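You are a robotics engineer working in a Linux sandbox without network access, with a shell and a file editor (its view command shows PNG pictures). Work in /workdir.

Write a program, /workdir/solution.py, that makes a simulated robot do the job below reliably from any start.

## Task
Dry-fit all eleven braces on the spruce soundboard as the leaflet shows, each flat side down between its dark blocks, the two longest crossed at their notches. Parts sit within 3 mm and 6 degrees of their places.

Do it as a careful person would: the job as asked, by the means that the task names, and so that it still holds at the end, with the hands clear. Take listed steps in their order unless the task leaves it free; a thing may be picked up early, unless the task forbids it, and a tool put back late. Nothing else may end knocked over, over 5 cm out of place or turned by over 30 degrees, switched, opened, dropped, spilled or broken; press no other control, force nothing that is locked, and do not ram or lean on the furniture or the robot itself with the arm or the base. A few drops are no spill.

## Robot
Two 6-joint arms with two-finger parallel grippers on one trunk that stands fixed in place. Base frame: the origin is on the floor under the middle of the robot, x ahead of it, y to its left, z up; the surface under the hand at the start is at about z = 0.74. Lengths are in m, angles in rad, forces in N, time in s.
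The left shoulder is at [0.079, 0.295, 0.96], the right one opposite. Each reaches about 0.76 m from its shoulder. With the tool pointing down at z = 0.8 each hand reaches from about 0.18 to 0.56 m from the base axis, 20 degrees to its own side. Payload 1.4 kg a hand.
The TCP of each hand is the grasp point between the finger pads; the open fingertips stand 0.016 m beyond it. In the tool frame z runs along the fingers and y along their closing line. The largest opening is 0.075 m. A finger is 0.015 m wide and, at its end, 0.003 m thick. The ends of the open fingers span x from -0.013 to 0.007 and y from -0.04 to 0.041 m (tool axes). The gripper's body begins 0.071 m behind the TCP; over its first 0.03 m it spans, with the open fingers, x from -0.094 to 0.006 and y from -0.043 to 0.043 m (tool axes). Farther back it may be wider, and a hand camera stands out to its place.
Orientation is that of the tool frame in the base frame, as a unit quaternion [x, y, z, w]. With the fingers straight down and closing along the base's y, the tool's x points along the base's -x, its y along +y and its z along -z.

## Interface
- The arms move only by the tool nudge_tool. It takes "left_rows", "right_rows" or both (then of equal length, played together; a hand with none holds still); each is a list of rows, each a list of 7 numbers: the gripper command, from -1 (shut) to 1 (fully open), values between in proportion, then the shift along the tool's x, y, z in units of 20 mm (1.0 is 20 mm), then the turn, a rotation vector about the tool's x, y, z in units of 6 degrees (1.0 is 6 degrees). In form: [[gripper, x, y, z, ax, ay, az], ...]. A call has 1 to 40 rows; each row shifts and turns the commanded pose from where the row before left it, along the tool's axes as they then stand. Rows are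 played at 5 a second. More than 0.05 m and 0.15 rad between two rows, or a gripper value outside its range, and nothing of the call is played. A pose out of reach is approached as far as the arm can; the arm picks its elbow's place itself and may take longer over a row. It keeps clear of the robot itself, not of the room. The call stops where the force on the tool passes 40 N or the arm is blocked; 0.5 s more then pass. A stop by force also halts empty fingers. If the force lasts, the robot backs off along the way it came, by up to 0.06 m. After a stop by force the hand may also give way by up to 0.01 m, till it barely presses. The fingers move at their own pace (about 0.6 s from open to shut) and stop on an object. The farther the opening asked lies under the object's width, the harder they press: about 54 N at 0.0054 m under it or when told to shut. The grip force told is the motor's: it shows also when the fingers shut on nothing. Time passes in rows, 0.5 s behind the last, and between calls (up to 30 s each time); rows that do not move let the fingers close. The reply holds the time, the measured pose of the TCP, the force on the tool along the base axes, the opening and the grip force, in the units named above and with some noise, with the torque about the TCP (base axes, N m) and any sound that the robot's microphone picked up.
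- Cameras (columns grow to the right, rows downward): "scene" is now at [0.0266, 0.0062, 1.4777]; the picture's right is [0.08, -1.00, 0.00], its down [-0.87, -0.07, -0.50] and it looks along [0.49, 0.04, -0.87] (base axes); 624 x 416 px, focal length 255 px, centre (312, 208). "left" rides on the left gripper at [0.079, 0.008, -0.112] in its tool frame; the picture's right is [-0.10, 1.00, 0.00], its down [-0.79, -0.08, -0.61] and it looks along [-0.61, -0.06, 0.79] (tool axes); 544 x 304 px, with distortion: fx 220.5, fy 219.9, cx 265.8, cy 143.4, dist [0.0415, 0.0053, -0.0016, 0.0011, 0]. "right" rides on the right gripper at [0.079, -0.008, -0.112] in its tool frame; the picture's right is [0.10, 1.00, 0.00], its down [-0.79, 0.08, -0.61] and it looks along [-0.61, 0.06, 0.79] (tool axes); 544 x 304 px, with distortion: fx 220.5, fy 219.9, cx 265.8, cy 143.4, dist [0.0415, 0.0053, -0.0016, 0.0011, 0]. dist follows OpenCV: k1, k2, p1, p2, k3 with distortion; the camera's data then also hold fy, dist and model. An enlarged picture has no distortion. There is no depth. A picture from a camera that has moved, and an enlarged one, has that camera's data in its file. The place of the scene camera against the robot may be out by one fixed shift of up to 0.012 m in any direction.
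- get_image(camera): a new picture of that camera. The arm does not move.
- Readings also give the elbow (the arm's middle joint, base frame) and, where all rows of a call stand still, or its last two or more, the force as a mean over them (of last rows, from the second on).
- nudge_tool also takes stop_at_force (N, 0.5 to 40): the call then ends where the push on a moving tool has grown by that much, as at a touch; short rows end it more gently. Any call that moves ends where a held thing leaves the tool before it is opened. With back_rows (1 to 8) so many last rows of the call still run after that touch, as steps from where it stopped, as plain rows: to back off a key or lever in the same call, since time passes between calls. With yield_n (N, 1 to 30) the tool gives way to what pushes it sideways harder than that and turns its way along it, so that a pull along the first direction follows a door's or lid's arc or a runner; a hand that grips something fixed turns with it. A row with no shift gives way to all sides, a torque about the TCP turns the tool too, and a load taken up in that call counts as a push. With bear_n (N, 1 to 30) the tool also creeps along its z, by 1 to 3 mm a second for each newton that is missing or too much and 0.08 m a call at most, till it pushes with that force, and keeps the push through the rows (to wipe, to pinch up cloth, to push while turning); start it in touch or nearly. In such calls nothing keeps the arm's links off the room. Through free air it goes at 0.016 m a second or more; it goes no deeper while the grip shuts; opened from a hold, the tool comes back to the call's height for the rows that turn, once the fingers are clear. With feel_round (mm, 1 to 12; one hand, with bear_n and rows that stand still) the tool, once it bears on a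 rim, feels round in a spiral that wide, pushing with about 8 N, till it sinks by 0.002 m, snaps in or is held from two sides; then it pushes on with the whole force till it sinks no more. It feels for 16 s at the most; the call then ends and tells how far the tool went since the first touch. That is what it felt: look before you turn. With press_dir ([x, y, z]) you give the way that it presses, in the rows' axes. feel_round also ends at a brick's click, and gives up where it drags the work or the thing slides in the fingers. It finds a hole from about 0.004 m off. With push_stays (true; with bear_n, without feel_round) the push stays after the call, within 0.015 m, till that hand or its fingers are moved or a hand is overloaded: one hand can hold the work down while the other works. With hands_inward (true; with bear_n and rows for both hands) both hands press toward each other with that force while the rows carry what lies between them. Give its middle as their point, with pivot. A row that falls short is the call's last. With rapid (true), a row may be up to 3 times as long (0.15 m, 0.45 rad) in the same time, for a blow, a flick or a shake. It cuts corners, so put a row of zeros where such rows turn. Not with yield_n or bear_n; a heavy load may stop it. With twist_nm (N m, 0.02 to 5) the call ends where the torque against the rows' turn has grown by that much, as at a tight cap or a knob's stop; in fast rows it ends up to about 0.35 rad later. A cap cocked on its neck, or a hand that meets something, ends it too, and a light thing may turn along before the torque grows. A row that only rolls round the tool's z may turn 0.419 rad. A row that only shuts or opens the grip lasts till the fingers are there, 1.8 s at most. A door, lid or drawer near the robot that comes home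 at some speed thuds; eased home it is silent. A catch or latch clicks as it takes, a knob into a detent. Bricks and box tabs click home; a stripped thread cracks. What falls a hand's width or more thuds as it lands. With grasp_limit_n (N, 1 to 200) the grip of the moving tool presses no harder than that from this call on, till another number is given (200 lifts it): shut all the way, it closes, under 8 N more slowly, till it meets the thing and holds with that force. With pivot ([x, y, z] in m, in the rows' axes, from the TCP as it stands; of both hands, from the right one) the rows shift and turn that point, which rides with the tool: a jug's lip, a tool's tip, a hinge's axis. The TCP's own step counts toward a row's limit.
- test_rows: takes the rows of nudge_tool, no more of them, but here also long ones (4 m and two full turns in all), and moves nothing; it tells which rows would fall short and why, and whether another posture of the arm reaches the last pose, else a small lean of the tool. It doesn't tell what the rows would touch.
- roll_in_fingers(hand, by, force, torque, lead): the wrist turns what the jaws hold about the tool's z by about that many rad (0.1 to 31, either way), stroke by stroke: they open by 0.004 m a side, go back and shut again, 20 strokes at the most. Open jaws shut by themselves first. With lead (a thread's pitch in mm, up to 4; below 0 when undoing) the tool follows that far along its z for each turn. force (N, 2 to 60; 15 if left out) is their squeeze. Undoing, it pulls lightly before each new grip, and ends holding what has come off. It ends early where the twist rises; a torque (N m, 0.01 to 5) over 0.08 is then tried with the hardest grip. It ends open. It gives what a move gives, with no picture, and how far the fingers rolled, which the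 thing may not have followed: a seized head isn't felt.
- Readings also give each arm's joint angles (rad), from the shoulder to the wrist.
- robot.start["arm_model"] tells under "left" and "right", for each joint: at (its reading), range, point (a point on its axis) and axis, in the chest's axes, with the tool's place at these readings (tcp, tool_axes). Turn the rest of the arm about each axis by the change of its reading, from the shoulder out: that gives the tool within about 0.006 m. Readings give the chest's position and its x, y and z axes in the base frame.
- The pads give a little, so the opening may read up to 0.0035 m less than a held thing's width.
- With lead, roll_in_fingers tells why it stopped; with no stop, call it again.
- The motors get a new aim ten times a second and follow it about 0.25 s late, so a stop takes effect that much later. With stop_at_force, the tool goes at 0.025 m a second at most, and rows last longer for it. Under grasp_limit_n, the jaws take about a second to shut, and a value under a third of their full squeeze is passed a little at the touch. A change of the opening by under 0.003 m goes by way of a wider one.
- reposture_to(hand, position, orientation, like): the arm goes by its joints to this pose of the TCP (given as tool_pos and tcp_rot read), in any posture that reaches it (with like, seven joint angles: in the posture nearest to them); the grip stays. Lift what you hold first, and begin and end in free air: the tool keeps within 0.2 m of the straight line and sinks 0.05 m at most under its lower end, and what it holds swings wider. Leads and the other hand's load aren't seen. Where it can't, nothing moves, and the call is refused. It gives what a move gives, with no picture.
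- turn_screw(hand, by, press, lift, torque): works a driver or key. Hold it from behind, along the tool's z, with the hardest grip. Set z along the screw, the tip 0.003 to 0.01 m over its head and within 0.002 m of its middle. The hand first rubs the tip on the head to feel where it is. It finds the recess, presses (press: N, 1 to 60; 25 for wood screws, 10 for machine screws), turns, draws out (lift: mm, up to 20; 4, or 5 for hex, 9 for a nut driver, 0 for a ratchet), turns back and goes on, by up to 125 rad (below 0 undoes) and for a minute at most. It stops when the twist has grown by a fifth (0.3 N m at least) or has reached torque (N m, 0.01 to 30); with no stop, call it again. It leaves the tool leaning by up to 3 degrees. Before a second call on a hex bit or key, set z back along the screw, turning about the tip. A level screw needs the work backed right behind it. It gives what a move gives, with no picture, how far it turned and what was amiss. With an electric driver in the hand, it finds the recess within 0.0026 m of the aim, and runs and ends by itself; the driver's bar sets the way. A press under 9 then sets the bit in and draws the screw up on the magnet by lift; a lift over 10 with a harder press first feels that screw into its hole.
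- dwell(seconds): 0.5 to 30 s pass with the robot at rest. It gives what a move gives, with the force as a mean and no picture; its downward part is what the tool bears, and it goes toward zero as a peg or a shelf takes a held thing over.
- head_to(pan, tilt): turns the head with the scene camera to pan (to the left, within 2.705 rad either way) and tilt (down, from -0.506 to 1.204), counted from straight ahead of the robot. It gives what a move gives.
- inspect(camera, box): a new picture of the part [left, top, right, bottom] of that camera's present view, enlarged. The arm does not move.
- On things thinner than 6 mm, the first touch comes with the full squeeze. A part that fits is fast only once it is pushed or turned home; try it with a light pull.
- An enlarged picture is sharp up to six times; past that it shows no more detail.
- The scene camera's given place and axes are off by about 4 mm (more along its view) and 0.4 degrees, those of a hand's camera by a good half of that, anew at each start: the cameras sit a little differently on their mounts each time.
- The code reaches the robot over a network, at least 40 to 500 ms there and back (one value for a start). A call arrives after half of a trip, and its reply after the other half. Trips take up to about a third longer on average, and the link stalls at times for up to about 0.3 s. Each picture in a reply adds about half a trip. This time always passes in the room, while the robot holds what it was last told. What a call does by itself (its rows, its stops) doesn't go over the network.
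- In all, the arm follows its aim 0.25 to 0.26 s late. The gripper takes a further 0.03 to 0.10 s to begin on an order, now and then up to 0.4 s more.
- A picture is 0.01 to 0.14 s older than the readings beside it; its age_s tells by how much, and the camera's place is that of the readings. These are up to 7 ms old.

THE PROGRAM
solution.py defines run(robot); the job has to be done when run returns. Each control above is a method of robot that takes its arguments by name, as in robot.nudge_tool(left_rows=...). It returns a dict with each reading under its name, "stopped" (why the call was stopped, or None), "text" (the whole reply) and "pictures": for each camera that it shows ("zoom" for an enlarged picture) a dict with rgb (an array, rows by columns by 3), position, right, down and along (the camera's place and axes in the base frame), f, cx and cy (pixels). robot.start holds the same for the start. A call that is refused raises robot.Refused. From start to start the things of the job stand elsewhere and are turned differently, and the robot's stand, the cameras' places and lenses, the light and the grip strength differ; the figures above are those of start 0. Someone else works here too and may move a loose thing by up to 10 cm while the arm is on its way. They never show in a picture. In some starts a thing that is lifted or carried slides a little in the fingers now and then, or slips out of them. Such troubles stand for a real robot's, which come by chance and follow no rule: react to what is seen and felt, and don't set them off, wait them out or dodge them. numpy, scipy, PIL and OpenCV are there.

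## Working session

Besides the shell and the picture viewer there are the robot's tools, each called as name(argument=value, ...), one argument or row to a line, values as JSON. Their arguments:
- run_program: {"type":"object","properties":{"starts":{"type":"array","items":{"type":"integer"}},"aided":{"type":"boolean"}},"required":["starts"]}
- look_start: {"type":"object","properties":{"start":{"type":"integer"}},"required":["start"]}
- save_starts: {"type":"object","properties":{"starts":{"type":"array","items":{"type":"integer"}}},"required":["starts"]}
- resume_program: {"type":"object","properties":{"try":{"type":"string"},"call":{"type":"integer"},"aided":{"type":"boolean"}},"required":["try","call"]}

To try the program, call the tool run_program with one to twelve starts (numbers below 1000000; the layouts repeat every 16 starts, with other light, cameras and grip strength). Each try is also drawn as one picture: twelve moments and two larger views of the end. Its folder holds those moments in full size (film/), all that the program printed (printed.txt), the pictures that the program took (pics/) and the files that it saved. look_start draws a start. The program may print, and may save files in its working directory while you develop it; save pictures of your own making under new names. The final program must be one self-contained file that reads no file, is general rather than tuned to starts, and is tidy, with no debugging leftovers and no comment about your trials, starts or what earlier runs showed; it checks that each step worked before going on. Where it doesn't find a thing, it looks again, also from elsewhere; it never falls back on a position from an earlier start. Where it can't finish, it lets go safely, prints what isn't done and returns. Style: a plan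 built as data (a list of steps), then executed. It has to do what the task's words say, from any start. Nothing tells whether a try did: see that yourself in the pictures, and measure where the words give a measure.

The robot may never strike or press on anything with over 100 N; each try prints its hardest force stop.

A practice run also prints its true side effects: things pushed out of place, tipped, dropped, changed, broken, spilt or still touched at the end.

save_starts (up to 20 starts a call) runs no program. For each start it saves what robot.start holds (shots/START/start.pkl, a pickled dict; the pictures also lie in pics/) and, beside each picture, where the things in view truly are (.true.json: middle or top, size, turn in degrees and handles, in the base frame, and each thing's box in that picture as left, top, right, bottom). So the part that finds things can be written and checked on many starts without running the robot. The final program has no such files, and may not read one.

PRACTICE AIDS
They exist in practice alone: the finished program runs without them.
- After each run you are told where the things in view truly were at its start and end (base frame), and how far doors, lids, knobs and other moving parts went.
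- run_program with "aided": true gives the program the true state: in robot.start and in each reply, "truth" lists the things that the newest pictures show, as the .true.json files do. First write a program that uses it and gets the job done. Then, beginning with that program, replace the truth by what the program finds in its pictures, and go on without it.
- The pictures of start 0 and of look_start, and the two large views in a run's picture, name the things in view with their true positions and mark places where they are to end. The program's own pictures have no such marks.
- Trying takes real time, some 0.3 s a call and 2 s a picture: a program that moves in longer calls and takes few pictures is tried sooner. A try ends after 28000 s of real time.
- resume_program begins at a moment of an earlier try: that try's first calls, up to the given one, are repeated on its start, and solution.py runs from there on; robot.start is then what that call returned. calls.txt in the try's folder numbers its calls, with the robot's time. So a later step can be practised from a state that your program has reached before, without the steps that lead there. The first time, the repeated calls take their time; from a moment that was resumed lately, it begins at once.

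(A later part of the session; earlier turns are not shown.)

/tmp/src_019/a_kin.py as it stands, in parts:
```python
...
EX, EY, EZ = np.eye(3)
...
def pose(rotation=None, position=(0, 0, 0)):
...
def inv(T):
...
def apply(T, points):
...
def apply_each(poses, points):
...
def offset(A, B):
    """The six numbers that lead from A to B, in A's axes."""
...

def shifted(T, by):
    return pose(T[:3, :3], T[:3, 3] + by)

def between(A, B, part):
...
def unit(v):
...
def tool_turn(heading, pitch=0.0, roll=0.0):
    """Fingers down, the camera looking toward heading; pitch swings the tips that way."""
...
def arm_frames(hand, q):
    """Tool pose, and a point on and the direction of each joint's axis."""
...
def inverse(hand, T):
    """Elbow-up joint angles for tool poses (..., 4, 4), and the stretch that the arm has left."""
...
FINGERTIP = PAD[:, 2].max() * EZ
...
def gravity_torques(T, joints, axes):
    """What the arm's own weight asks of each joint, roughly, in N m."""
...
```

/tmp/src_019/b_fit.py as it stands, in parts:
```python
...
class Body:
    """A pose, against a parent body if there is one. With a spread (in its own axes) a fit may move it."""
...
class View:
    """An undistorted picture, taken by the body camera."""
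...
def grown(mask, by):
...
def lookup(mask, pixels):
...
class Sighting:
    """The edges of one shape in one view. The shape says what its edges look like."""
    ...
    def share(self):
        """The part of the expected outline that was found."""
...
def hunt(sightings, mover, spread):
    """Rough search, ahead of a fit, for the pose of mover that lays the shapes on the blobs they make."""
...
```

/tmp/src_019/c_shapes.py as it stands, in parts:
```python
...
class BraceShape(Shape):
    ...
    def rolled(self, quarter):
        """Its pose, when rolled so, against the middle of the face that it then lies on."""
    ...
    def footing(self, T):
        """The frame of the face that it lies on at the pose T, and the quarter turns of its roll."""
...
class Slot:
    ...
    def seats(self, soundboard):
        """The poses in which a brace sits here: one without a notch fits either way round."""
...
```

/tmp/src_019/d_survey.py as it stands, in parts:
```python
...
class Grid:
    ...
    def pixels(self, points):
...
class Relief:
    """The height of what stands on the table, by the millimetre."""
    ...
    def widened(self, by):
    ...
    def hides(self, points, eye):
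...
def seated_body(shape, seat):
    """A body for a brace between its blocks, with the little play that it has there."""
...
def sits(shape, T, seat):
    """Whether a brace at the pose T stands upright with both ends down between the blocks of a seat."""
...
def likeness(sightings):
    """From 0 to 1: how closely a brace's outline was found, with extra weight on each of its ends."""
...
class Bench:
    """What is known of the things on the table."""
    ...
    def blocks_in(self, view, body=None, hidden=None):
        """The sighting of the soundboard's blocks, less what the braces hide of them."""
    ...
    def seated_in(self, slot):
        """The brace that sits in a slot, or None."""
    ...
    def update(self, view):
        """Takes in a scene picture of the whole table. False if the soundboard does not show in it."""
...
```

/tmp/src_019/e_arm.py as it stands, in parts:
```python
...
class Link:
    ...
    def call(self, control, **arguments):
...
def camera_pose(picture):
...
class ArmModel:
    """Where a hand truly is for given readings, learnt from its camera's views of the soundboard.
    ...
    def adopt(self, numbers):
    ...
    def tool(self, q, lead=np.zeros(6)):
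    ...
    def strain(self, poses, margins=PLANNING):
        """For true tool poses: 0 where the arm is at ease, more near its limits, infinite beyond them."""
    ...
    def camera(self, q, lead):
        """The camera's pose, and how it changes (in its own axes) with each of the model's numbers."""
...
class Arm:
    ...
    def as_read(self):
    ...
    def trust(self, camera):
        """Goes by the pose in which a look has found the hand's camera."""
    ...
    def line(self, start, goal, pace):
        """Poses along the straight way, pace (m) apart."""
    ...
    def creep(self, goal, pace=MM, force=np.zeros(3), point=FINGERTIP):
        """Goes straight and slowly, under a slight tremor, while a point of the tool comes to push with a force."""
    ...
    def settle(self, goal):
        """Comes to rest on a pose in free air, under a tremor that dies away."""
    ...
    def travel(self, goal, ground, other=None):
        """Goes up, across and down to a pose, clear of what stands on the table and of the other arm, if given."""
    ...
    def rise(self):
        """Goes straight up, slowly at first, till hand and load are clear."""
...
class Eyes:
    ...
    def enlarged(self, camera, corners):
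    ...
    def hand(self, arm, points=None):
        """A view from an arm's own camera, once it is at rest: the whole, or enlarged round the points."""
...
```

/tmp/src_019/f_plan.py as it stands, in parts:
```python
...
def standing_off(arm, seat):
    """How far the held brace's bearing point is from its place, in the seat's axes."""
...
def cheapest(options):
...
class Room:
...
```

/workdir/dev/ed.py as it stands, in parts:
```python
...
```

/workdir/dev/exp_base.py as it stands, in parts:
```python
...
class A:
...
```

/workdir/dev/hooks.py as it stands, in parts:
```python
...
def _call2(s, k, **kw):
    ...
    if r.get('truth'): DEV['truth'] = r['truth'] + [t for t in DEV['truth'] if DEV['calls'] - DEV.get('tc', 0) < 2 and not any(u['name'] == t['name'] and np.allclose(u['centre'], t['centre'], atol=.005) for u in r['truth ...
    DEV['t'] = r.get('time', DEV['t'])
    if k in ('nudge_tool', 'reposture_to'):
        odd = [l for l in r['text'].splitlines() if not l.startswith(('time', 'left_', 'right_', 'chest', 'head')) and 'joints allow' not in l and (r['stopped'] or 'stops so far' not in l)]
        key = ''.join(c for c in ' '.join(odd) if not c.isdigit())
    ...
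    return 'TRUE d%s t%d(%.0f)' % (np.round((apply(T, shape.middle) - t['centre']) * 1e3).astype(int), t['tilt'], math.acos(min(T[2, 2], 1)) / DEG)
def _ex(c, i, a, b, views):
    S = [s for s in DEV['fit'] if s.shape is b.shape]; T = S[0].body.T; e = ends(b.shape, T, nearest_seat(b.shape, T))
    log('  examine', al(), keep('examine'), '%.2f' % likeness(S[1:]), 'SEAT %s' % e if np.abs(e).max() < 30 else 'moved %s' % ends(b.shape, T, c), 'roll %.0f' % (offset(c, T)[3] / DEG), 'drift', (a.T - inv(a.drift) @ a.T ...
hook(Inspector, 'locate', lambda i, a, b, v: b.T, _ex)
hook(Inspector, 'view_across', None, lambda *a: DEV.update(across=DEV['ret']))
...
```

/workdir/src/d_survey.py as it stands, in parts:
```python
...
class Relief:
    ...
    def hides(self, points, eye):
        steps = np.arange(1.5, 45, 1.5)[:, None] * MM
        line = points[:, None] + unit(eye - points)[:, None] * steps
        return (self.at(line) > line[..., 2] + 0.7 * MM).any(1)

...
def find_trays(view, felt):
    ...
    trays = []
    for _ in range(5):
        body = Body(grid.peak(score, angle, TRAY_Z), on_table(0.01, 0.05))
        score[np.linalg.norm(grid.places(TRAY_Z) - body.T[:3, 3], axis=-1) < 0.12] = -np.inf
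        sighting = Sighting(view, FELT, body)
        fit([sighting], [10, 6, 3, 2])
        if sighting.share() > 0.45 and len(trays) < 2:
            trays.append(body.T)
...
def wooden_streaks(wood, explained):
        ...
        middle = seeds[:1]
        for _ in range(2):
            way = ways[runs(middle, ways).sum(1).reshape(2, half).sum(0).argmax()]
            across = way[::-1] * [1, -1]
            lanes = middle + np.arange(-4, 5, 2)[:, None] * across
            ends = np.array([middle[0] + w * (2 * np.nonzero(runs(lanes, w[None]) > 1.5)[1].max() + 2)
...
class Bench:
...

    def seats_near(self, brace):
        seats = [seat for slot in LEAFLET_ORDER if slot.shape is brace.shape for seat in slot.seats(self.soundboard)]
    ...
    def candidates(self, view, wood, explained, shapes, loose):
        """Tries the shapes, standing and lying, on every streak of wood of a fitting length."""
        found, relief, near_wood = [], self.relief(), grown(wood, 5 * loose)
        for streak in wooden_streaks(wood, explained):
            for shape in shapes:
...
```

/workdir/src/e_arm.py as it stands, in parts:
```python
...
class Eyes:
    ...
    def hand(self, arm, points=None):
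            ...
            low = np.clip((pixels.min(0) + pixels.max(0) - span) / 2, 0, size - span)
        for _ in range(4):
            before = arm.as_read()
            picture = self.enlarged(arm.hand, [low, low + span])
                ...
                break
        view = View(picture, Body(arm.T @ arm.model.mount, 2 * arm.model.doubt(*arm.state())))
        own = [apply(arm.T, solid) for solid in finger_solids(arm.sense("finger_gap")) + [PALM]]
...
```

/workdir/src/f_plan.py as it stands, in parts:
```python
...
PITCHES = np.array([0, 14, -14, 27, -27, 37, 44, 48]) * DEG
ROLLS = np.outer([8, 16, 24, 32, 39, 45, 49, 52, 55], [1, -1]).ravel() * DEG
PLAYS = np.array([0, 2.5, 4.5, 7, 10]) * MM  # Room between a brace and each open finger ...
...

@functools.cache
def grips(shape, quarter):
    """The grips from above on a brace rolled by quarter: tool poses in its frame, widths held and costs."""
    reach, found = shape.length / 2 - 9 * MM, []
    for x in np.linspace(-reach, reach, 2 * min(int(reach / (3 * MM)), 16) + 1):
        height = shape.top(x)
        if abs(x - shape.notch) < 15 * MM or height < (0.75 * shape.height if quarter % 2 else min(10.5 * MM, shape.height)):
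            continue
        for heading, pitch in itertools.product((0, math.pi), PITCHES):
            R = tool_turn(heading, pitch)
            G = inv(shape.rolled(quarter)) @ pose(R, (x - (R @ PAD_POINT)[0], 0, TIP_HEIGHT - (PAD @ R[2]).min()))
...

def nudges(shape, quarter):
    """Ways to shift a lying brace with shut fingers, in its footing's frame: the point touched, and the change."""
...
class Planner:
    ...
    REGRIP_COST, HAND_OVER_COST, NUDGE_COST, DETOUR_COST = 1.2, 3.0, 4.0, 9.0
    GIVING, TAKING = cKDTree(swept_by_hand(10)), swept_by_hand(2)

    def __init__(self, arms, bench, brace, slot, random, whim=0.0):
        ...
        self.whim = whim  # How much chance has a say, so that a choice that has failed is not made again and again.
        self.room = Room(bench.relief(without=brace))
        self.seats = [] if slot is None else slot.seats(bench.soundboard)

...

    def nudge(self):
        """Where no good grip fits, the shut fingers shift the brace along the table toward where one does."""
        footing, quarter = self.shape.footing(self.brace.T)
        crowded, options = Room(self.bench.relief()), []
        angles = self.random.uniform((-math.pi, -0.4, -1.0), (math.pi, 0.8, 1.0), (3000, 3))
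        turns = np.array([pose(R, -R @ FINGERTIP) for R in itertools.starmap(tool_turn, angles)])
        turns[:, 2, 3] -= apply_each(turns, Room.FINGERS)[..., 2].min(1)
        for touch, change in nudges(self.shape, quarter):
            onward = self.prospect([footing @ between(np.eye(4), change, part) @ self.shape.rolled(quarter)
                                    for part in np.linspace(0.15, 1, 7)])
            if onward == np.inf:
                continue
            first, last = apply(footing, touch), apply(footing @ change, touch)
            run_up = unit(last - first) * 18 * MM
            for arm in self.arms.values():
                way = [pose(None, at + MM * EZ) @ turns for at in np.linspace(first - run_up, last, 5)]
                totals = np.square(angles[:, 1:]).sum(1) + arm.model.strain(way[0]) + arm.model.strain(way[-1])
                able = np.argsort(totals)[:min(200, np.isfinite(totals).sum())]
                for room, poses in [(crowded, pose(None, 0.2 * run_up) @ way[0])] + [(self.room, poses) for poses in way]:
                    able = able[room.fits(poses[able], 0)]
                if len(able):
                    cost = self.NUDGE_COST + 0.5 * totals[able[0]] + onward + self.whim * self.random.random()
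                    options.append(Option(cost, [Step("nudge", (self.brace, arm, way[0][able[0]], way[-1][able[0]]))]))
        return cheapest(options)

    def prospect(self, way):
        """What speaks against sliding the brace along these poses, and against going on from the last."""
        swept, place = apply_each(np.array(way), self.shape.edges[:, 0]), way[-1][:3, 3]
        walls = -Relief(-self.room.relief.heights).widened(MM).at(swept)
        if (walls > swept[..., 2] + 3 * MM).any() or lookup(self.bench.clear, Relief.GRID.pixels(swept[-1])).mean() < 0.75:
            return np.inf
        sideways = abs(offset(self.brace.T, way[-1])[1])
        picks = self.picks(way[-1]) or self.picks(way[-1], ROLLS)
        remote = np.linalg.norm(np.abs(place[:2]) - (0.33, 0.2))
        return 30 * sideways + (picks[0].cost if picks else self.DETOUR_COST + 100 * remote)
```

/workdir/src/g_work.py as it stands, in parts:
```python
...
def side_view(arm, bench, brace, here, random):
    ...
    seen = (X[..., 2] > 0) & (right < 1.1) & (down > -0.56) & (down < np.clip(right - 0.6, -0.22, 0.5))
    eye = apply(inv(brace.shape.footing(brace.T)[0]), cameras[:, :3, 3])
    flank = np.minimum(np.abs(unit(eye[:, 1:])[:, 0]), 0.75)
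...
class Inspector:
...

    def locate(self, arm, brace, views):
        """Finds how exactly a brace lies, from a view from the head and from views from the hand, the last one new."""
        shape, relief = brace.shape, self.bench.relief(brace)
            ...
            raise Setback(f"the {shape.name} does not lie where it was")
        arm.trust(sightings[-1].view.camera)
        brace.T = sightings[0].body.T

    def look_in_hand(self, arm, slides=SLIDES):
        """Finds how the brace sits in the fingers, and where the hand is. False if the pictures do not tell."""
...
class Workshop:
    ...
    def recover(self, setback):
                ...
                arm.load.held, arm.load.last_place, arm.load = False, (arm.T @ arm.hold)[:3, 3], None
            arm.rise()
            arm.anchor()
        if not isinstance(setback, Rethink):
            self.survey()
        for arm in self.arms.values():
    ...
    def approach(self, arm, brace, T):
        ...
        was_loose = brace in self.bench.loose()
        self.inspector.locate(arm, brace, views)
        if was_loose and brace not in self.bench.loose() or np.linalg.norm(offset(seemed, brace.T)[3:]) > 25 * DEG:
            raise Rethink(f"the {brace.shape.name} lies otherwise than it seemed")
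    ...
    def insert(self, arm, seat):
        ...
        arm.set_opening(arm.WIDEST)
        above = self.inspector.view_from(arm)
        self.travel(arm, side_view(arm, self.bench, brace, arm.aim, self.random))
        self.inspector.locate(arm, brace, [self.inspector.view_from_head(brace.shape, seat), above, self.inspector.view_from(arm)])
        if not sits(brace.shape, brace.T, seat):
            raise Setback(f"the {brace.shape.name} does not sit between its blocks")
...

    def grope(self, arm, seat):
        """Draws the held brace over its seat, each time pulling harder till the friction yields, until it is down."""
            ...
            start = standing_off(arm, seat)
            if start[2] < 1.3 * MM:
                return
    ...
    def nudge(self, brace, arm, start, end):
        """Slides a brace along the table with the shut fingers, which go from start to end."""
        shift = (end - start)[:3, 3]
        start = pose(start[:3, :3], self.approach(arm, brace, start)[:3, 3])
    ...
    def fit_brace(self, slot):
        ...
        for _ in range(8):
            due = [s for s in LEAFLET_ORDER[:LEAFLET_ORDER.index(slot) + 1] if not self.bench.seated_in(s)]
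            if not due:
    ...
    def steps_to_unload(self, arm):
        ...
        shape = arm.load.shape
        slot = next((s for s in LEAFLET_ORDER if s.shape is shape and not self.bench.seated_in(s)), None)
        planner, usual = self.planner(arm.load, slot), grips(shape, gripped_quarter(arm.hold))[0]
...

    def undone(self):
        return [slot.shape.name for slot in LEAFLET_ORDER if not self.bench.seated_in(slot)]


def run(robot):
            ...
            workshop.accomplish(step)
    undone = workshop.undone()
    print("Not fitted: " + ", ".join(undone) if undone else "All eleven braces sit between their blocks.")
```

resume_program(
  try="019_start7",
  call=218,
)

```text
start 7: the program crashed; ended at 549 s after 1 calls; force stops 0; side effects: none; picture: runs/020_start7/film.png
truly, at the start (base frame, m): long cross brace middle [0.5, 0.342, 0.758], turned 10.0 degrees; thick shoulder bar middle [0.543, 0.399, 0.758], turned 10.0 degrees; short finger brace middle [0.378, 0.37, 0.756], turned 10.0 degrees; short tone bar middle [0.647, 0.491, 0.746], turned -57.0 degrees; long finger brace middle [0.488, 0.415, 0.753], turned 22.0 degrees; long finger brace middle [0.373, 0.418, 0.756], turned 10.0 degrees; short cross brace middle [0.483, -0.225, 0.758], turned -3.0 degrees; long tone bar middle [0.542, -0.276, 0.757], turned -3.0 degrees; short finger brace middle [0.375, -0.268, 0.756], turned -3.0 degrees; medium tone bar middle [0.391, -0.419, 0.747], turned 137.0 degrees; flat neck graft middle [0.556, -0.444, 0.744], turned 63.0 degrees; grey brace board middle [0.492, 0.39, 0.747], turned -80.0 degrees; black brace board middle [0.48, -0.273, 0.747], turned -93.0 degrees
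truly, at the end (base frame, m): long cross brace middle [0.48, 0.033, 0.768], turned -135.0 degrees; thick shoulder bar middle [0.543, 0.398, 0.758], turned 10.0 degrees; short finger brace middle [0.379, 0.37, 0.756], turned 10.0 degrees; short tone bar middle [0.647, 0.491, 0.746], turned -57.0 degrees; long finger brace middle [0.488, 0.415, 0.753], turned 22.0 degrees; long finger brace middle [0.373, 0.418, 0.756], turned 10.0 degrees; short cross brace middle [0.525, 0.039, 0.768], turned -45.0 degrees; long tone bar middle [0.542, -0.276, 0.757], turned -3.0 degrees; short finger brace middle [0.375, -0.268, 0.756], turned -3.0 degrees; medium tone bar middle [0.391, -0.419, 0.747], turned 137.0 degrees; flat neck graft middle [0.556, -0.444, 0.744], turned 63.0 degrees; black brace board middle [0.48, -0.273, 0.747], turned -93.0 degrees; blue patch lead middle [0.638, -0.699, 0.743]; grey brace board middle [0.492, 0.389, 0.747], turned -80.0 degrees
: [1.1, 0.6, 0.0]
left_ft_torque: [0.0, 0.06, -0.02]
left_finger_gap: 0.0299
left_grasp_force: 0.1
left_joint angles: [-1.419, 0.258, 0.0, 1.768, 1.361, 0.784, -1.754]
left_elbow: [0.073, 0.3858, 1.215]
right_tool_pos: [0.5475, -0.4444, 0.8089]
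right_tcp_rot: [-0.46, 0.853, 0.175, 0.174]
right_ft_force: [1.3, -1.1, 0.2]
right_ft_torque: [0.03, 0.05, 0.01]
right_finger_gap: 0.075
right_grasp_force: 0.1
right_joint angles: [-0.37, 1.311, 0.0, 0.415, 1.461, 1.073, -1.37]
right_elbow: [0.317, -0.3989, 1.028]
right joints allow a turn about the tool's z of: [0.0, -0.524]
chest position: [0.0, 0.0, 0.9601]
chest axes: [[1.0, 0.0, 0.0], [0.0, 1.0, 0.0], [0.0, 0.0, 1.0]]
head pan, tilt: [0.0, 1.002]
548.7 [0.5475, -0.4444, 0.8089] [-0.46, 0.853, 0.175, 0.174] [-0.37, 1.311, 0.0, 0.415, 1.461, 1.073, -1.37] [1.3, -1.1, 0.2] [0.0, 0.0, 0.9601] [[1.0, 0.0, 0.0], [0.0, 1.0, 0.0], [0.0, 0.0, 1.0]]
Traceback (most recent call last):
  File "solution.py", line 8, in run
    r=robot.inspect(camera='right',box=[0,0,544,304]);p(r);z=r['pictures']['zoom'];print({k:v for k,v in z.items() if k!='rgb'});out.append(z)
                                                      ~^^^
  File "solution.py", line 4, in p
    def p(r): print(r['time'],r['right_tool_pos'],r['right_tcp_rot'],r['right_joint angles'],r['right_ft_force'],r['chest position'],r['chest axes'])
                    ~^^^^^^^^
KeyError: 'time'
```

```bash
cd /workdir && cat > solution.py <<'E'
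import pickle
def run(robot):
    out=[]
    def p(r): print([r.get(k) for k in('time','right_tool_pos','right_tcp_rot','right_joint angles')])
    p(robot.start)
    for i in range(4):
        r=robot.inspect(camera='right',box=[0,0,544,304]);p(r);z=r['pictures']['zoom'];print({k:v for k,v in z.items() if k in('position','along','age_s')});out.append(z)
        if i: p(robot.dwell(seconds=1))
    print(list(r),r['text'])
    pickle.dump(out,open('z.pkl','wb'))
E
```

```text
(no output)
```

resume_program(
  try="019_start7",
  call=218,
)

```text
start 7: the program ran to its end; ended at 556 s after 7 calls; force stops 0; side effects: none; picture: runs/021_start7/film.png
truly, at the start (base frame, m): long cross brace middle [0.5, 0.342, 0.758], turned 10.0 degrees; thick shoulder bar middle [0.543, 0.399, 0.758], turned 10.0 degrees; short finger brace middle [0.378, 0.37, 0.756], turned 10.0 degrees; short tone bar middle [0.647, 0.491, 0.746], turned -57.0 degrees; long finger brace middle [0.488, 0.415, 0.753], turned 22.0 degrees; long finger brace middle [0.373, 0.418, 0.756], turned 10.0 degrees; short cross brace middle [0.483, -0.225, 0.758], turned -3.0 degrees; long tone bar middle [0.542, -0.276, 0.757], turned -3.0 degrees; short finger brace middle [0.375, -0.268, 0.756], turned -3.0 degrees; medium tone bar middle [0.391, -0.419, 0.747], turned 137.0 degrees; flat neck graft middle [0.556, -0.444, 0.744], turned 63.0 degrees; grey brace board middle [0.492, 0.39, 0.747], turned -80.0 degrees; black brace board middle [0.48, -0.273, 0.747], turned -93.0 degrees
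truly, at the end (base frame, m): long cross brace middle [0.48, 0.033, 0.768], turned -135.0 degrees; thick shoulder bar middle [0.543, 0.398, 0.758], turned 10.0 degrees; short finger brace middle [0.379, 0.37, 0.756], turned 10.0 degrees; short tone bar middle [0.647, 0.491, 0.746], turned -57.0 degrees; long finger brace middle [0.488, 0.415, 0.753], turned 22.0 degrees; long finger brace middle [0.373, 0.418, 0.756], turned 10.0 degrees; short cross brace middle [0.525, 0.039, 0.768], turned -45.0 degrees; long tone bar middle [0.542, -0.276, 0.757], turned -3.0 degrees; short finger brace middle [0.375, -0.268, 0.756], turned -3.0 degrees; medium tone bar middle [0.391, -0.419, 0.747], turned 137.0 degrees; flat neck graft middle [0.556, -0.444, 0.744], turned 63.0 degrees; black brace board middle [0.48, -0.273, 0.747], turned -93.0 degrees; blue patch lead middle [0.638, -0.699, 0.743]; blue jack plug middle [0.76, -0.677, 0.747], turned 90.0 degrees; blue jack plug middle [0.76, -0.723, 0.747], turned 90.0 degrees; grey brace board middle [0.492, 0.389, 0.747], turned -80.0 degrees
[548.7, [0.5475, -0.4444, 0.8089], [-0.46, 0.853, 0.175, 0.174], [-0.37, 1.311, 0.0, 0.415, 1.461, 1.073, -1.37]]
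[None, None, None, None]
{'position': array([ 0.4988, -0.5569,  0.8644]), 'along': array([ 0.3695,  0.8358, -0.406 ]), 'age_s': 0.097}
[None, None, None, None]
{'position': array([ 0.4998, -0.5574,  0.8642]), 'along': array([ 0.3719,  0.8348, -0.4059]), 'age_s': 0.091}
[551.4, [0.5478, -0.4443, 0.8014], [-0.46, 0.853, 0.176, 0.173], [-0.368, 1.323, 0.0, 0.422, 1.445, 1.073, -1.37]]
[None, None, None, None]
{'position': array([ 0.499 , -0.557 ,  0.8627]), 'along': array([ 0.3693,  0.8358, -0.4063]), 'age_s': 0.081}
[553.6, [0.5479, -0.4442, 0.8016], [-0.46, 0.853, 0.177, 0.173], [-0.368, 1.321, 0.0, 0.424, 1.445, 1.073, -1.37]]
[None, None, None, None]
{'position': array([ 0.4991, -0.5568,  0.8628]), 'along': array([ 0.3691,  0.8359, -0.4063]), 'age_s': 0.09}
[555.9, [0.5479, -0.444, 0.8017], [-0.46, 0.853, 0.177, 0.173], [-0.368, 1.321, 0.0, 0.424, 1.445, 1.073, -1.372]]
['stopped', 'text', '1.03 times; it has an f, cx and cy of its own', 'pictures'] 1.03 times; it has an f, cx and cy of its own
```

```bash
cd /workdir && cat > /tmp/t.py <<'E'
exec(open('dev/lib.py').read())
L=looks('019_7');l=[x for x in L if x['call']==219][0];T,hold,mount,gap=l['arms']['right']
m=[x for x in L if x['tag']=='survey'][-1]['models']['right'];M=ArmModel('right',m[2]);M.adopt(m[0])
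Z=pickle.load(open('runs/021_start7/z.pkl','rb'));ims=[show(l['views'][2])]
b=Bench();b.soundboard=l['board']
for r,T_ in zip(b.braces,l['braces']): r.T=T_
for z in Z:
    R=camera_pose(z)@inv(m[2]);q=inverse('right',R)[0];C=M.tool(q)@M.mount
    v=View(z,Body(C,[.01,.01,.01,.05,.05,.05]));v.hidden=view_of(l['views'][2])[0].hidden
    S=Sighting(v,NECK_GRAFT,Body(l['views'][0]['S'][0][1]));B=b.blocks_in(v)
    hunt([S,B],v.camera,[.004,.004,.004,.03,.03,.03]);fit([S,B],[8,5,3,2,2]);print(q,S.share(),B.share(),offset(C,v.T)*1e3,offset(T@mount,v.T)*1e3,gravity_torques(*arm_frames('right',q)));ims.append(draw([S,B]))
grid(ims[:3]+ims[-1:],2)
E
python3 /tmp/t.py
```

```text
[-0.37  1.33  0.4   1.46  0.5   1.37] 0.5 0.5884057971014492 [-13.07   0.78  -7.77 -43.91 -41.29 -57.64] [-14.03  -3.45  -3.03 -43.61 -38.41 -57.35] [ 0.   13.26  5.   -0.08 -0.23  0.  ]
[-0.37  1.33  0.4   1.45  0.5   1.37] 0.8482142857142857 0.8673139158576052 [ -4.58  13.89  -8.65  -2.03 -30.43 -57.92] [ -6.53   9.61  -3.95  -1.85 -30.27 -63.5 ] [ 0.   13.27  5.01 -0.07 -0.23  0.  ]
[-0.37  1.33  0.41  1.45  0.5   1.37] 0.9147286821705426 0.7770034843205574 [13.75 -2.23 -3.66  5.54 -2.63  9.7 ] [12.58 -7.98  1.72  6.22  0.39  9.01] [ 0.   13.26  5.   -0.08 -0.23  0.  ]
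[-0.37  1.33  0.41  1.45  0.5   1.37] 0.9069767441860465 0.7758620689655172 [13.71 -2.6  -3.42  4.9  -2.2  10.19] [12.53 -8.16  2.13  5.62  1.03  9.21] [ 0.   13.26  5.   -0.08 -0.23  0.  ]
```

```bash
cd /workdir && cat > /tmp/e.py <<'E'
exec(open('dev/ed.py').read())
# at rest
span(E,'''        for _ in range(4):
            before = arm.as_read()''','''        view = View(picture, Body(arm.T @ arm.model.mount''','''        for _ in range(5):
            picture = self.enlarged(arm.hand, [low, low + span])
            if distance(arm.as_read() @ arm.model.told_mount, camera_pose(picture), 0.15) < MM:
                break
            self.link.call("dwell", seconds=1.0)
''')
sub(A,'''def shifted(T, by):''','''def distance(A, B, lever):
    """How far two poses are apart, a turn counting as much as it moves the end of a lever."""
    return np.linalg.norm(offset(A, B) * [1, 1, 1, lever, lever, lever])


def shifted(T, by):''')
# occlusion
sub(D,'''        line = points[:, None] + unit(eye - points)[:, None] * steps
        return (self.at(line) > line[..., 2] + 0.7 * MM).any(1)''','''        line = points[:, None] + unit(eye - points)[..., None, :] * steps
        return (self.at(line) > line[..., 2] + 0.7 * MM).any(-1)''')
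sub(G,'''    eye = apply(inv(brace.shape.footing''','''    seen &= ~bench.relief(brace).hides(points, cameras[:, None, :3, 3])
    eye = apply(inv(brace.shape.footing''')
# locate
sub(G,'''    def locate(self, arm, brace, views):
        """Finds how exactly a brace lies, from a view from the head and from views from the hand, the last one new."""''','''    def locate(self, brace, views):
        """Finds how a brace lies, from a view from the head and views from a hand. Returns the last one's camera."""''')
sub(G,'''        arm.trust(sightings[-1].view.camera)
        brace.T = sightings[0].body.T
''','''        brace.T = sightings[0].body.T
        return sightings[-1].view.camera
''')
sub(G,'''        self.inspector.locate(arm, brace, views)
''','''        arm.trust(self.inspector.locate(brace, views))
''')
span(G,'''        above = self.inspector.view_from(arm)''','''        if not sits(brace.shape, brace.T, seat):''','''        views = [self.inspector.view_from(arm)]
        self.travel(arm, side_view(arm, self.bench, brace, arm.aim, self.random))
        views.append(self.inspector.view_from(arm))
        self.stand_clear()
        self.inspector.locate(brace, [self.inspector.view_from_head(brace.shape, seat)] + views)
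''')
# grope
sub(G,'''        for _ in range(2):
            if standing_off(arm, seat)[2] > 12 * MM:
                break
            self.grope(arm, seat)''','''        for low_enough in (2.8 * MM, 1.3 * MM):
            if standing_off(arm, seat)[2] > 12 * MM:
                break
            self.grope(arm, seat, low_enough)''')
sub(G,'def grope(self, arm, seat):','def grope(self, arm, seat, low_enough):')
sub(G,'if start[2] < 1.3 * MM:','if start[2] < low_enough:')
# seats in survey
sub(D,'''        """Tries the shapes, standing and lying, on every streak of wood of a fitting length."""
        found, relief, near_wood = [], self.relief(), grown(wood, 5 * loose)
''','''        """Tries the shapes in their slots and, standing and lying, on every streak of wood of a fitting length."""
        found, relief, near_wood = [], self.relief(), grown(wood, 5 * loose)
        for slot in self.empty_slots():
            if slot.shape in shapes:
                sighting = Sighting(view, slot.shape, seated_body(slot.shape, slot.seats(self.soundboard)[0]), relief)
                fit([sighting], [3, 2, 2])
                found.append((likeness([sighting]), sighting))
''')
sub(D,'''    def seats_near(self, brace):''','''    def empty_slots(self):
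        return [slot for slot in LEAFLET_ORDER if not self.seated_in(slot)]

    def seats_near(self, brace):''')
sub(G,'''[s for s in LEAFLET_ORDER[:LEAFLET_ORDER.index(slot) + 1] if not self.bench.seated_in(s)]''','''[s for s in self.bench.empty_slots() if LEAFLET_ORDER.index(s) <= LEAFLET_ORDER.index(slot)]''')
sub(G,'''next((s for s in LEAFLET_ORDER if s.shape is shape and not self.bench.seated_in(s)), None)''','''next((slot for slot in self.bench.empty_slots() if slot.shape is shape), None)''')
sub(G,'''
    def undone(self):
        return [slot.shape.name for slot in LEAFLET_ORDER if not self.bench.seated_in(slot)]
''','')
sub(G,'undone = workshop.undone()','undone = [slot.shape.name for slot in workshop.bench.empty_slots()]')
# rake
sub(F,'[8, 16, 24, 32, 39, 45, 49, 52, 55]','[8, 16, 24, 32]')
span(F,'''    def nudge(self):''',None,'''    def nudge(self):
        """Where no good grip fits, the shut fingers shift the brace along the table toward where one does."""
        (footing, quarter), options = self.shape.footing(self.brace.T), []
        for touch, change in nudges(self.shape, quarter):
            onward = self.prospect([footing @ between(np.eye(4), change, part) @ self.shape.rolled(quarter)
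                                    for part in np.linspace(0.15, 1, 7)])
            if onward == np.inf:
                continue
            first, last = apply(footing, touch), apply(footing @ change, touch)
            for arm, (run_up, doubt) in itertools.product(self.arms.values(), self.RUN_UPS):
                option = self.stroke(arm, first - run_up * unit(last - first), last)
                if option:
                    doubt += self.NUDGE_COST + onward + self.whim * self.random.random()
                    options.append(Option(option.cost + doubt, option.steps))
        return cheapest(options)

    def stroke(self, arm, first, last):
        """The best way to draw an arm's shut fingers along the table from one point to another, or None."""
        turns, costs = fingertip_turns()
        way = [pose(None, at + MM * EZ) for at in np.linspace(first, last, 5)]
        totals = costs + arm.model.strain(way[0] @ turns) + arm.model.strain(way[-1] @ turns)
        able = np.argsort(totals)[:min(300, np.isfinite(totals).sum())]
        for at in way:
            able = able[self.room.fits(at @ turns[able], 0)]
        if not len(able):
            return None
        grazing = ~self.crowded.fingers_fit(shifted(way[0], 3 * MM * unit(last - first)) @ turns[able], 0)
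        totals = 0.5 * totals[able] + grazing
        turn = turns[able[totals.argmin()]]
        return Option(totals.min(), [Step("nudge", (self.brace, arm, way[0] @ turn, way[-1] @ turn))])

    def prospect(self, way):
        """What speaks against sliding the brace along these poses, and against going on from the last."""
        swept = apply_each(np.array(way), self.shape.edges[:, 0])
        walls = -Relief(-self.room.relief.heights).widened(MM).at(swept)
        supported = lookup(self.bench.clear, Relief.GRID.pixels(swept[-1])).mean()
        if (walls > swept[..., 2] + 3 * MM).any() or supported < 0.75:
            return np.inf
        sideways = abs(offset(self.brace.T, way[-1])[1])
        picks = self.picks(way[-1]) or self.picks(way[-1], ROLLS)
        reach = min(np.linalg.norm((arm.model.shoulder - way[-1])[:2, 3]) for arm in self.arms.values())
        return 30 * sideways + (picks[0].cost if picks else self.DETOUR_COST + 100 * abs(reach - 0.35))
''')
sub(F,'''    GIVING, TAKING =''','''    RUN_UPS = (18 * MM, 0), (13 * MM, 0.5), (9 * MM, 1.5)  # Before a nudge, and what speaks against each.
    GIVING, TAKING =''')
sub(F,'''        self.room = Room(bench.relief(without=brace))
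''','''        self.room, self.crowded = Room(bench.relief(without=brace)), Room(bench.relief())
''')
sub(F,'''def nudges(shape, quarter):''','''@functools.cache
def fingertip_turns():
    """Many tool poses in which the shut fingers' lowest point is at the origin, and what speaks against each."""
    angles = np.random.default_rng(0).uniform((-math.pi, -0.6, -1.2), (math.pi, 0.8, 1.2), (12000, 3))
    turns = np.array([pose(R, -R @ FINGERTIP) for R in itertools.starmap(tool_turn, angles)])
    turns[:, 2, 3] -= apply_each(turns, Room.FINGERS)[..., 2].min(1)
    return turns, np.square(angles[:, 1:]).sum(1)


def nudges(shape, quarter):''')
sub('dev/hooks.py','def _ex(c, i, a, b, views):','def _ex(c, i, b, views):')
sub('dev/hooks.py',"'drift', (a.T - inv(a.drift) @ a.T)[:3, 3] * 1e3, ","'cam', (S[-1].view.T - views[-1].camera.prior)[:3, 3] * 1e3, ")
sub('dev/hooks.py',"lambda i, a, b, v: b.T","lambda i, b, v: b.T")
sub('dev/hooks.py',"    DEV['t'] = r.get('time', DEV['t'])\n","    DEV['t'] = r.get('time', DEV['t'])\n    if k == 'dwell': DEV['al'].append('w')\n")
E
python3 /tmp/e.py; sed -n 1,58p src/a_kin.py; sh dev/par.sh dev/t9.py
```

```text
import collections
import copy
import functools
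import itertools
import math

import cv2
import numpy as np
from scipy.spatial import cKDTree
from scipy.spatial.transform import Rotation

# ---------------------------------------------------------------- poses

EX, EY, EZ = np.eye(3)
DEG = math.pi / 180
HANDS = ("left", "right")
SIDE = {"left": 1.0, "right": -1.0}
OTHER = {"left": "right", "right": "left"}


def rot(vector):
    """Rotation matrix of a rotation vector."""
    return cv2.Rodrigues(np.asarray(vector, float))[0]


def rotvec(matrix):
    return Rotation.from_matrix(matrix).as_rotvec()


def pose(rotation=None, position=(0, 0, 0)):
    T = np.eye(4)
    if rotation is not None:
        T[:3, :3] = rotation
    T[:3, 3] = position
    return T


def inv(T):
    return pose(T[:3, :3].T, -T[:3, :3].T @ T[:3, 3])


def apply(T, points):
    return np.asarray(points) @ T[:3, :3].T + T[:3, 3]


def apply_each(poses, points):
    return points @ poses[:, :3, :3].transpose(0, 2, 1) + poses[:, None, :3, 3]


def motion(x):
    """Pose of six numbers: a shift and a rotation vector."""
    return pose(rot(x[3:6]), x[:3])


def offset(A, B):
    """The six numbers that lead from A to B, in A's axes."""
    D = inv(A) @ B
    return np.r_[D[:3, 3], rotvec(D[:3, :3])]
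0 4s 0:L+0/0 1:R+9/14 2:R-3/0>L+3/0 3:L+0/0 4:R+0/0 5:R-12/27 6:L-3/37 7:L+0/0 8:L+0/0 9:R+7/14 10:L+0/0
1 13s 0:L+0/0 1:R+0/27>L+9/0 2:R-3/0>L+3/0 3:L+0/0 4:R+0/0 5:R+0/0 6:L+13/0=HO(0.40,-0.06)=R-19/0(5.0) 7:L-0/-14 8:L+0/0 9:R+0/27 10:L+0/0
2 4s 0:L+0/0 1:R+9/0 2:R-7/37 3:L-72/14>(5.1)L+0/0 4:R+0/0 5:R+0/27 6:L+0/14>R+0/0 7:L+0/0>R-0/14 8:L+0/14 9:R+0/27 10:L+0/14
3 34s 0:L-0/14>(4.8)R+0/27 1:R+0/27>(5.8)L+9/27 2:R-3/14>L+3/14 3:L-0/44 4:R+0/27 5:R-12/27=HO(0.54,-0.00)=L+32/48(6.2) 6:L+0/0>R+0/27 7:L+0/0>R+6/44 8:L+0/14 9:L-7/14>R+4/48 10:R+0/0
4 5s 0:L+0/0 1:R+9/0 2:R-3/0>L+3/0 3:L+0/0 4:R+0/0 5:R-12/27 6:L+0/0>R+0/0 7:L+0/0>R+0/27 8:L+0/0 9:L+4/-14>R+0/27 10:R+0/0
5 12s 0:L+0/0 1:R+0/0>L+9/27 2:R+3/14>L+3/0 3:L+0/0 4:R-10/48 5:R-16/14 6:NUDGE[ 53.   0.   0.] tilt58>(51.8)NUDGE[ 53.   0.   0.] tilt58>(51.8)NUDGE[ 53.   0.   0.] tilt59>(51.9)NUDGE[-53.  -0.  -0.] tilt58>(52.0) 7:L-0/44 8:L+3/14 9:R+7/44 10:L+7/14
6 6s 0:L+0/0 1:L+42/48 2:R-3/0>L+3/0 3:L+0/14 4:R+0/14 5:R+0/14 6:L+0/37 roll8 7:L+0/0 8:L+0/0 9:R+0/0>R+4/37 10:L+0/0
7 24s 0:L+0/0 1:L+76/48(4.4) 2:R+3/0>L-3/0 3:L+0/14 4:R+0/14 5:R+0/14 6:L-16/48 roll16(3.6) 7:L+0/0>R-0/37 8:L+9/14=HO(0.53,0.08)=R-16/37(6.2) 9:R+0/0>R+0/37 10:L+0/0
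8 18s 0:L+0/0 1:R+9/37 2:R-3/0>L+3/0 3:L-6/0 4:NUDGE[-78.   -7.5   0. ] tilt1>(4.3)R-19/37=HO(0.51,-0.04)=L+19/44(4.9) 5:R+0/27 6:L+0/27>R-0/14 7:L-3/14>R-0/37 8:L+0/14 9:R-4/27 10:L+4/27
9 3s 0:L+0/0 1:R+9/0 2:R+0/27 3:L+0/0 4:R+0/14 5:R+0/14 6:L+0/0>R+0/0 7:L+0/0>R-0/14 8:L+0/0 9:R+0/14 10:L+0/0
10 20s 0:L+0/0 1:R+9/-14>(4.9)L+9/14 2:R-3/14>L+3/0 3:L+0/0 4:R+0/0 5:R-4/0 6:L+0/0 roll8>R+0/0 7:L-0/-14 8:L+0/0 9:R+0/14>R-4/27 10:L+0/0
11 21s 0:L+54/44=HO(0.50,-0.09)=R-18/44(5.6) 1:R+42/0 2:R+0/37 3:L+0/14 4:R+0/27 roll24(3.8) 5:R-8/37 6:L+0/0>R+3/0 7:L+0/0>R+0/27 8:L+0/27 9:R+0/27 10:L+0/27
12 26s 0:L+0/0>(4.4)R+0/14 1:R+9/14 2:R+20/0>L+3/0 3:L-61/14=HO(0.42,0.03)=R+6/37(6.6) 4:R-5/14 5:R+16/-14=HO(0.41,0.01)=L-20/0>(6.1)R+0/14 6:L+0/0>R+0/0 7:L+0/0>R+0/27 8:L+0/14 9:R+0/27 10:L+0/14
13 5s 0:L+0/0 1:R+9/14 2:R-3/0>L+3/0 3:L+0/0 4:R+0/14 5:R+0/0 6:L+13/27>R+0/0 7:L+0/0>R+0/27 8:L+0/0 9:L+0/14>R+0/27 10:R+0/0
14 4s 0:L+0/0 1:L+42/44 2:R-3/0>L+3/0 3:L+0/0 4:R+0/14 5:R+0/14 6:L+0/37 7:L-0/-14 8:L+0/0 9:R-4/14>R+0/37 10:L+0/0
15 26s 0:L+0/0 1:R+9/0 2:R-3/0>L+3/0 3:L+0/0 4:R+5/14 5:R-16/-14=HO(0.41,0.02)=L+20/37(4.5) 6:L+0/0>R+0/0 7:L+6/-14 8:L+0/0 9:R+4/14 10:L+0/0
```

```bash
cd /workdir && cat >> dev/lib.py <<'E'
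def state_at(run,call):
    L=[x for x in looks(run) if x['tag']=='survey'];l=min(L,key=lambda l:abs(l['call']-call));s=int(run.split('_')[1])%16
    v,_=view_of(l['views'][0]);b=Bench();b.soundboard=l['board']
    for r,T in zip(b.braces,l['braces']): r.T=T
    b.update(v);arms=arms_of(s)
    for h,a in arms.items(): m=l['models'][h];a.model=ArmModel(h,m[2]);a.model.adopt(m[0]);a.model.covariance=m[1]
    return b,arms,l
E
cat > /tmp/t.py <<'E'
exec(open('dev/lib.py').read())
b,arms,l=state_at('019_5',449);br=b.braces[6];P=Planner(arms,b,br,LEAFLET_ORDER[6],np.random.default_rng(0));a=arms['left']
print((a.model.numbers*1e3).reshape(6,6)[:2])
ft,q=br.shape.footing(br.T);out=unit((br.T-a.model.shoulder)[:3,3]*[1,1,0]);turns,costs=fingertip_turns()
for d in range(-10,50,5):
    T=pose(None,ft[:3,3]+out*d*MM+MM*EZ)@turns;r=[]
    for m in(ArmModel.PLANNING,ArmModel.WORKING):
        ok=np.isfinite(a.model.strain(T,m));f=P.room.fits(T[ok],0) if ok.any() else np.zeros(0,bool);r+=[ok.sum(),f.sum(),np.round(np.arccos(-T[ok][f][:,2,2])/DEG).min(initial=99)]
    print(d,r)
for t,c in nudges(br.shape,q):
    way=[ft@between(np.eye(4),c,p)@br.shape.rolled(q) for p in np.linspace(.15,1,7)]
    f,la=apply(ft,t),apply(ft@c,t)
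    print(t*1e3,(la-f)*1e3,'%.1f'%P.prospect(way),[bool(P.stroke(a,f-r*unit(la-f),la)) for r,_ in P.RUN_UPS],lookup(b.clear,Relief.GRID.pixels(way[-1][:3,3])))
E
python3 /tmp/t.py
```

```text
[[  7.4    3.94  -1.14   0.93 -13.93   2.49]
 [  2.49   7.07  -3.7   -0.54 -14.57   0.98]]
-10 [np.int64(661), np.int64(69), np.float64(43.0), np.int64(734), np.int64(86), np.float64(40.0)]
-5 [np.int64(591), np.int64(73), np.float64(46.0), np.int64(660), np.int64(85), np.float64(44.0)]
0 [np.int64(517), np.int64(68), np.float64(48.0), np.int64(588), np.int64(84), np.float64(46.0)]
5 [np.int64(445), np.int64(50), np.float64(50.0), np.int64(506), np.int64(62), np.float64(48.0)]
10 [np.int64(392), np.int64(31), np.float64(48.0), np.int64(444), np.int64(43), np.float64(48.0)]
15 [np.int64(326), np.int64(17), np.float64(54.0), np.int64(379), np.int64(28), np.float64(51.0)]
20 [np.int64(265), np.int64(7), np.float64(57.0), np.int64(324), np.int64(15), np.float64(54.0)]
25 [np.int64(209), np.int64(0), np.float64(99.0), np.int64(251), np.int64(3), np.float64(57.0)]
30 [np.int64(148), np.int64(0), np.float64(99.0), np.int64(191), np.int64(0), np.float64(99.0)]
35 [np.int64(64), np.int64(0), np.float64(99.0), np.int64(123), np.int64(0), np.float64(99.0)]
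40 [np.int64(5), np.int64(0), np.float64(99.0), np.int64(31), np.int64(0), np.float64(99.0)]
45 [np.int64(0), np.int64(0), np.float64(99.0), np.int64(0), np.int64(0), np.float64(99.0)]
[-46.   -3.5   0. ] [47.77 -2.67  0.15] 49.1 [False, False, False] 1
[-46.   -3.5   0. ] [ 22.08   3.68   0.11] 48.6 [False, False, False] 1
[-46.    3.5   0. ] [-40.98 -24.68  -0.33] 5.0 [False, False, False] 1
[-46.    3.5   0. ] [-21.24  -7.06  -0.13] 46.2 [False, False, False] 1
[46.  -3.5  0. ] [ 40.98  24.68   0.33] 7.8 [False, False, False] 1
[46.  -3.5  0. ] [ 21.24   7.06   0.13] 48.6 [False, False, True] 1
[ 46.    3.5   0. ] [-47.77   2.67  -0.15] 5.2 [False, False, False] 1
[ 46.    3.5   0. ] [-22.08  -3.68  -0.11] 46.2 [False, False, False] 1
[-53.  -0.  -0.] [  6.02 -24.26  -0.16] 47.2 [True, True, True] 1
[-0.  -3.5 -0. ] [ 24.26   6.02   0.13] 50.3 [False, False, False] 1
[-53.  -0.  -0.] [ 14.45 -58.23  -0.38] 47.5 [True, True, True] 1
[-0.  -3.5 -0. ] [ 58.23  14.45   0.32] 54.8 [False, False, False] 1
[ 53.   0.   0.] [-6.02 24.26  0.16] 47.0 [True, True, True] 1
[ 0.   3.5  0. ] [-24.26  -6.02  -0.13] 45.3 [False, False, False] 1
[ 53.   0.   0.] [-14.45  58.23   0.38] 47.0 [True, True, True] 1
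[ 0.   3.5  0. ] [-58.23 -14.45  -0.32] 7.6 [False, False, False] 1
```

```bash
cd /workdir && cat > /tmp/e.py <<'E'
exec(open('dev/ed.py').read())
span(F,'''@functools.cache
def fingertip_turns''','''def nudges(shape''','''@functools.cache
def stroke_postures():
    """Many ways to hold the tool at five points of a stroke, and what speaks against each.

    The tips of the shut fingers rest on the origin, and the arm points along x.
    """
    random, count, stages = np.random.default_rng(0), 6000, []
    tilts = np.column_stack([random.normal(0, 0.3, count), random.uniform(-1.15, 0.5, count), np.zeros(count)])
    upright = np.array([tool_turn(heading) for heading in random.uniform(-2.2, 2.2, count)])
    for righting in np.linspace(0, random.uniform(0, 0.35, (count, 1)), 5):
        poses = np.tile(np.eye(4), (count, 1, 1))
        poses[:, :3, :3] = Rotation.from_rotvec(tilts * (1 - righting)).as_matrix() @ upright
        poses[:, :3, 3] = -poses[:, :3, :3] @ FINGERTIP
        poses[:, 2, 3] -= apply_each(poses, Room.FINGERS)[..., 2].min(1)
        stages.append(poses)
    return np.array(stages), np.square(tilts).sum(1)


''')
span(F,'''        turns, costs = fingertip_turns()''','''    def prospect''','''        (postures, costs), out = stroke_postures(), first - arm.model.shoulder[:3, 3]
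        way = [pose(rot(math.atan2(out[1], out[0]) * EZ), at + MM * EZ) @ poses
               for at, poses in zip(np.linspace(first, last, len(postures)), postures)]
        totals = costs + arm.model.strain(way[0]) + arm.model.strain(way[-1])
        able = np.argsort(totals)[:min(300, np.isfinite(totals).sum())]
        for poses in way:
            able = able[self.room.fits(poses[able], 0)]
        if not len(able):
            return None
        grazing = ~self.crowded.fingers_fit(pose(None, 3 * MM * unit(last - first)) @ way[0][able], 0)
        totals = 0.5 * totals[able] + grazing
        best = able[totals.argmin()]
        return Option(totals.min(), [Step("nudge", (self.brace, arm, way[0][best], way[-1][best]))])

''')
span(G,'''        shift = (end - start)[:3, 3]''','''        arm.rise()
        brace.attempts = 0

    # ---''','''        shift = (self.approach(arm, brace, start) - start)[:3, 3]
        start, end, arm.opening = shifted(start, shift), shifted(end, shift), 0.0
        arm.settle(shifted(start, 0.025 * EZ))
        arm.creep(start, 1.5 * MM)
        arm.creep(end, 2 * MM)
''')
E
python3 /tmp/e.py; cat > /tmp/t.py <<'E'
exec(open('dev/lib.py').read())
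b,arms,l=state_at('019_5',449);br=b.braces[6];P=Planner(arms,b,br,LEAFLET_ORDER[6],np.random.default_rng(0));a=arms['left']
ft,q=br.shape.footing(br.T)
for t,c in nudges(br.shape,q):
    way=[ft@between(np.eye(4),c,p)@br.shape.rolled(q) for p in np.linspace(.15,1,7)]
    f,la=apply(ft,t),apply(ft@c,t);S=[P.stroke(a,f-r*unit(la-f),la) for r,_ in P.RUN_UPS]
    print(t*1e3,(la-f)*1e3,'%.1f'%P.prospect(way),[s and '%.1f %.0f>%.0f'%(s.cost,*[math.acos(-T[2,2])/DEG for T in s.steps[0].details[2:]]) for s in S])
E
python3 /tmp/t.py; python3 dev/t9.py 5 8
```

```text
[-46.   -3.5   0. ] [47.77 -2.67  0.15] 49.1 [None, None, None]
[-46.   -3.5   0. ] [ 22.08   3.68   0.11] 48.6 [None, None, None]
[-46.    3.5   0. ] [-40.98 -24.68  -0.33] 5.0 ['1.8 57>44', '1.1 58>39', '1.7 53>44']
[-46.    3.5   0. ] [-21.24  -7.06  -0.13] 46.2 ['1.8 58>49', '1.9 58>49', '1.7 54>45']
[46.  -3.5  0. ] [ 40.98  24.68   0.33] 7.8 [None, None, None]
[46.  -3.5  0. ] [ 21.24   7.06   0.13] 48.6 [None, None, None]
[ 46.    3.5   0. ] [-47.77   2.67  -0.15] 5.2 [None, None, '2.1 58>39']
[ 46.    3.5   0. ] [-22.08  -3.68  -0.11] 46.2 [None, None, '1.7 57>51']
[-53.  -0.  -0.] [  6.02 -24.26  -0.16] 47.2 ['0.7 51>49', '0.6 51>49', '1.6 51>49']
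[-0.  -3.5 -0. ] [ 24.26   6.02   0.13] 50.3 [None, None, None]
[-53.  -0.  -0.] [ 14.45 -58.23  -0.38] 47.5 ['0.7 51>49', '0.7 51>49', '1.7 51>49']
[-0.  -3.5 -0. ] [ 58.23  14.45   0.32] 54.8 [None, None, None]
[ 53.   0.   0.] [-6.02 24.26  0.16] 47.0 ['0.6 57>57', '0.7 58>58', '1.6 57>57']
[ 0.   3.5  0. ] [-24.26  -6.02  -0.13] 45.3 ['1.8 58>52', '1.7 58>52', '1.7 57>44']
[ 53.   0.   0.] [-14.45  58.23   0.38] 47.0 ['0.6 57>57', '0.7 58>58', '1.6 57>57']
[ 0.   3.5  0. ] [-58.23 -14.45  -0.32] 7.6 ['1.8 57>44', '1.7 57>44', '1.6 57>44']
5 8s 0:L+0/0 1:R+0/0>L+9/27 2:R+3/14>L+3/0 3:L+0/0 4:R-10/48 5:R-16/14 6:NUDGE[ 0.   3.5  0. ] tilt57>(15.4)L+0/14 roll32>(7.6)R-0/14 7:L-0/44 8:L+3/14 9:R+7/44 10:L+7/14
8 15s 0:L+0/0 1:R+9/37 2:R-3/0>L+3/0 3:L-6/0 4:NUDGE[-78.   -7.5   0. ] tilt0>(4.3)R-19/37=HO(0.51,-0.04)=L+19/44(4.9) 5:R+0/27 6:L+0/27>R-0/14 7:L-3/14>R-0/37 8:L+0/14 9:R-4/27 10:L+4/27
```

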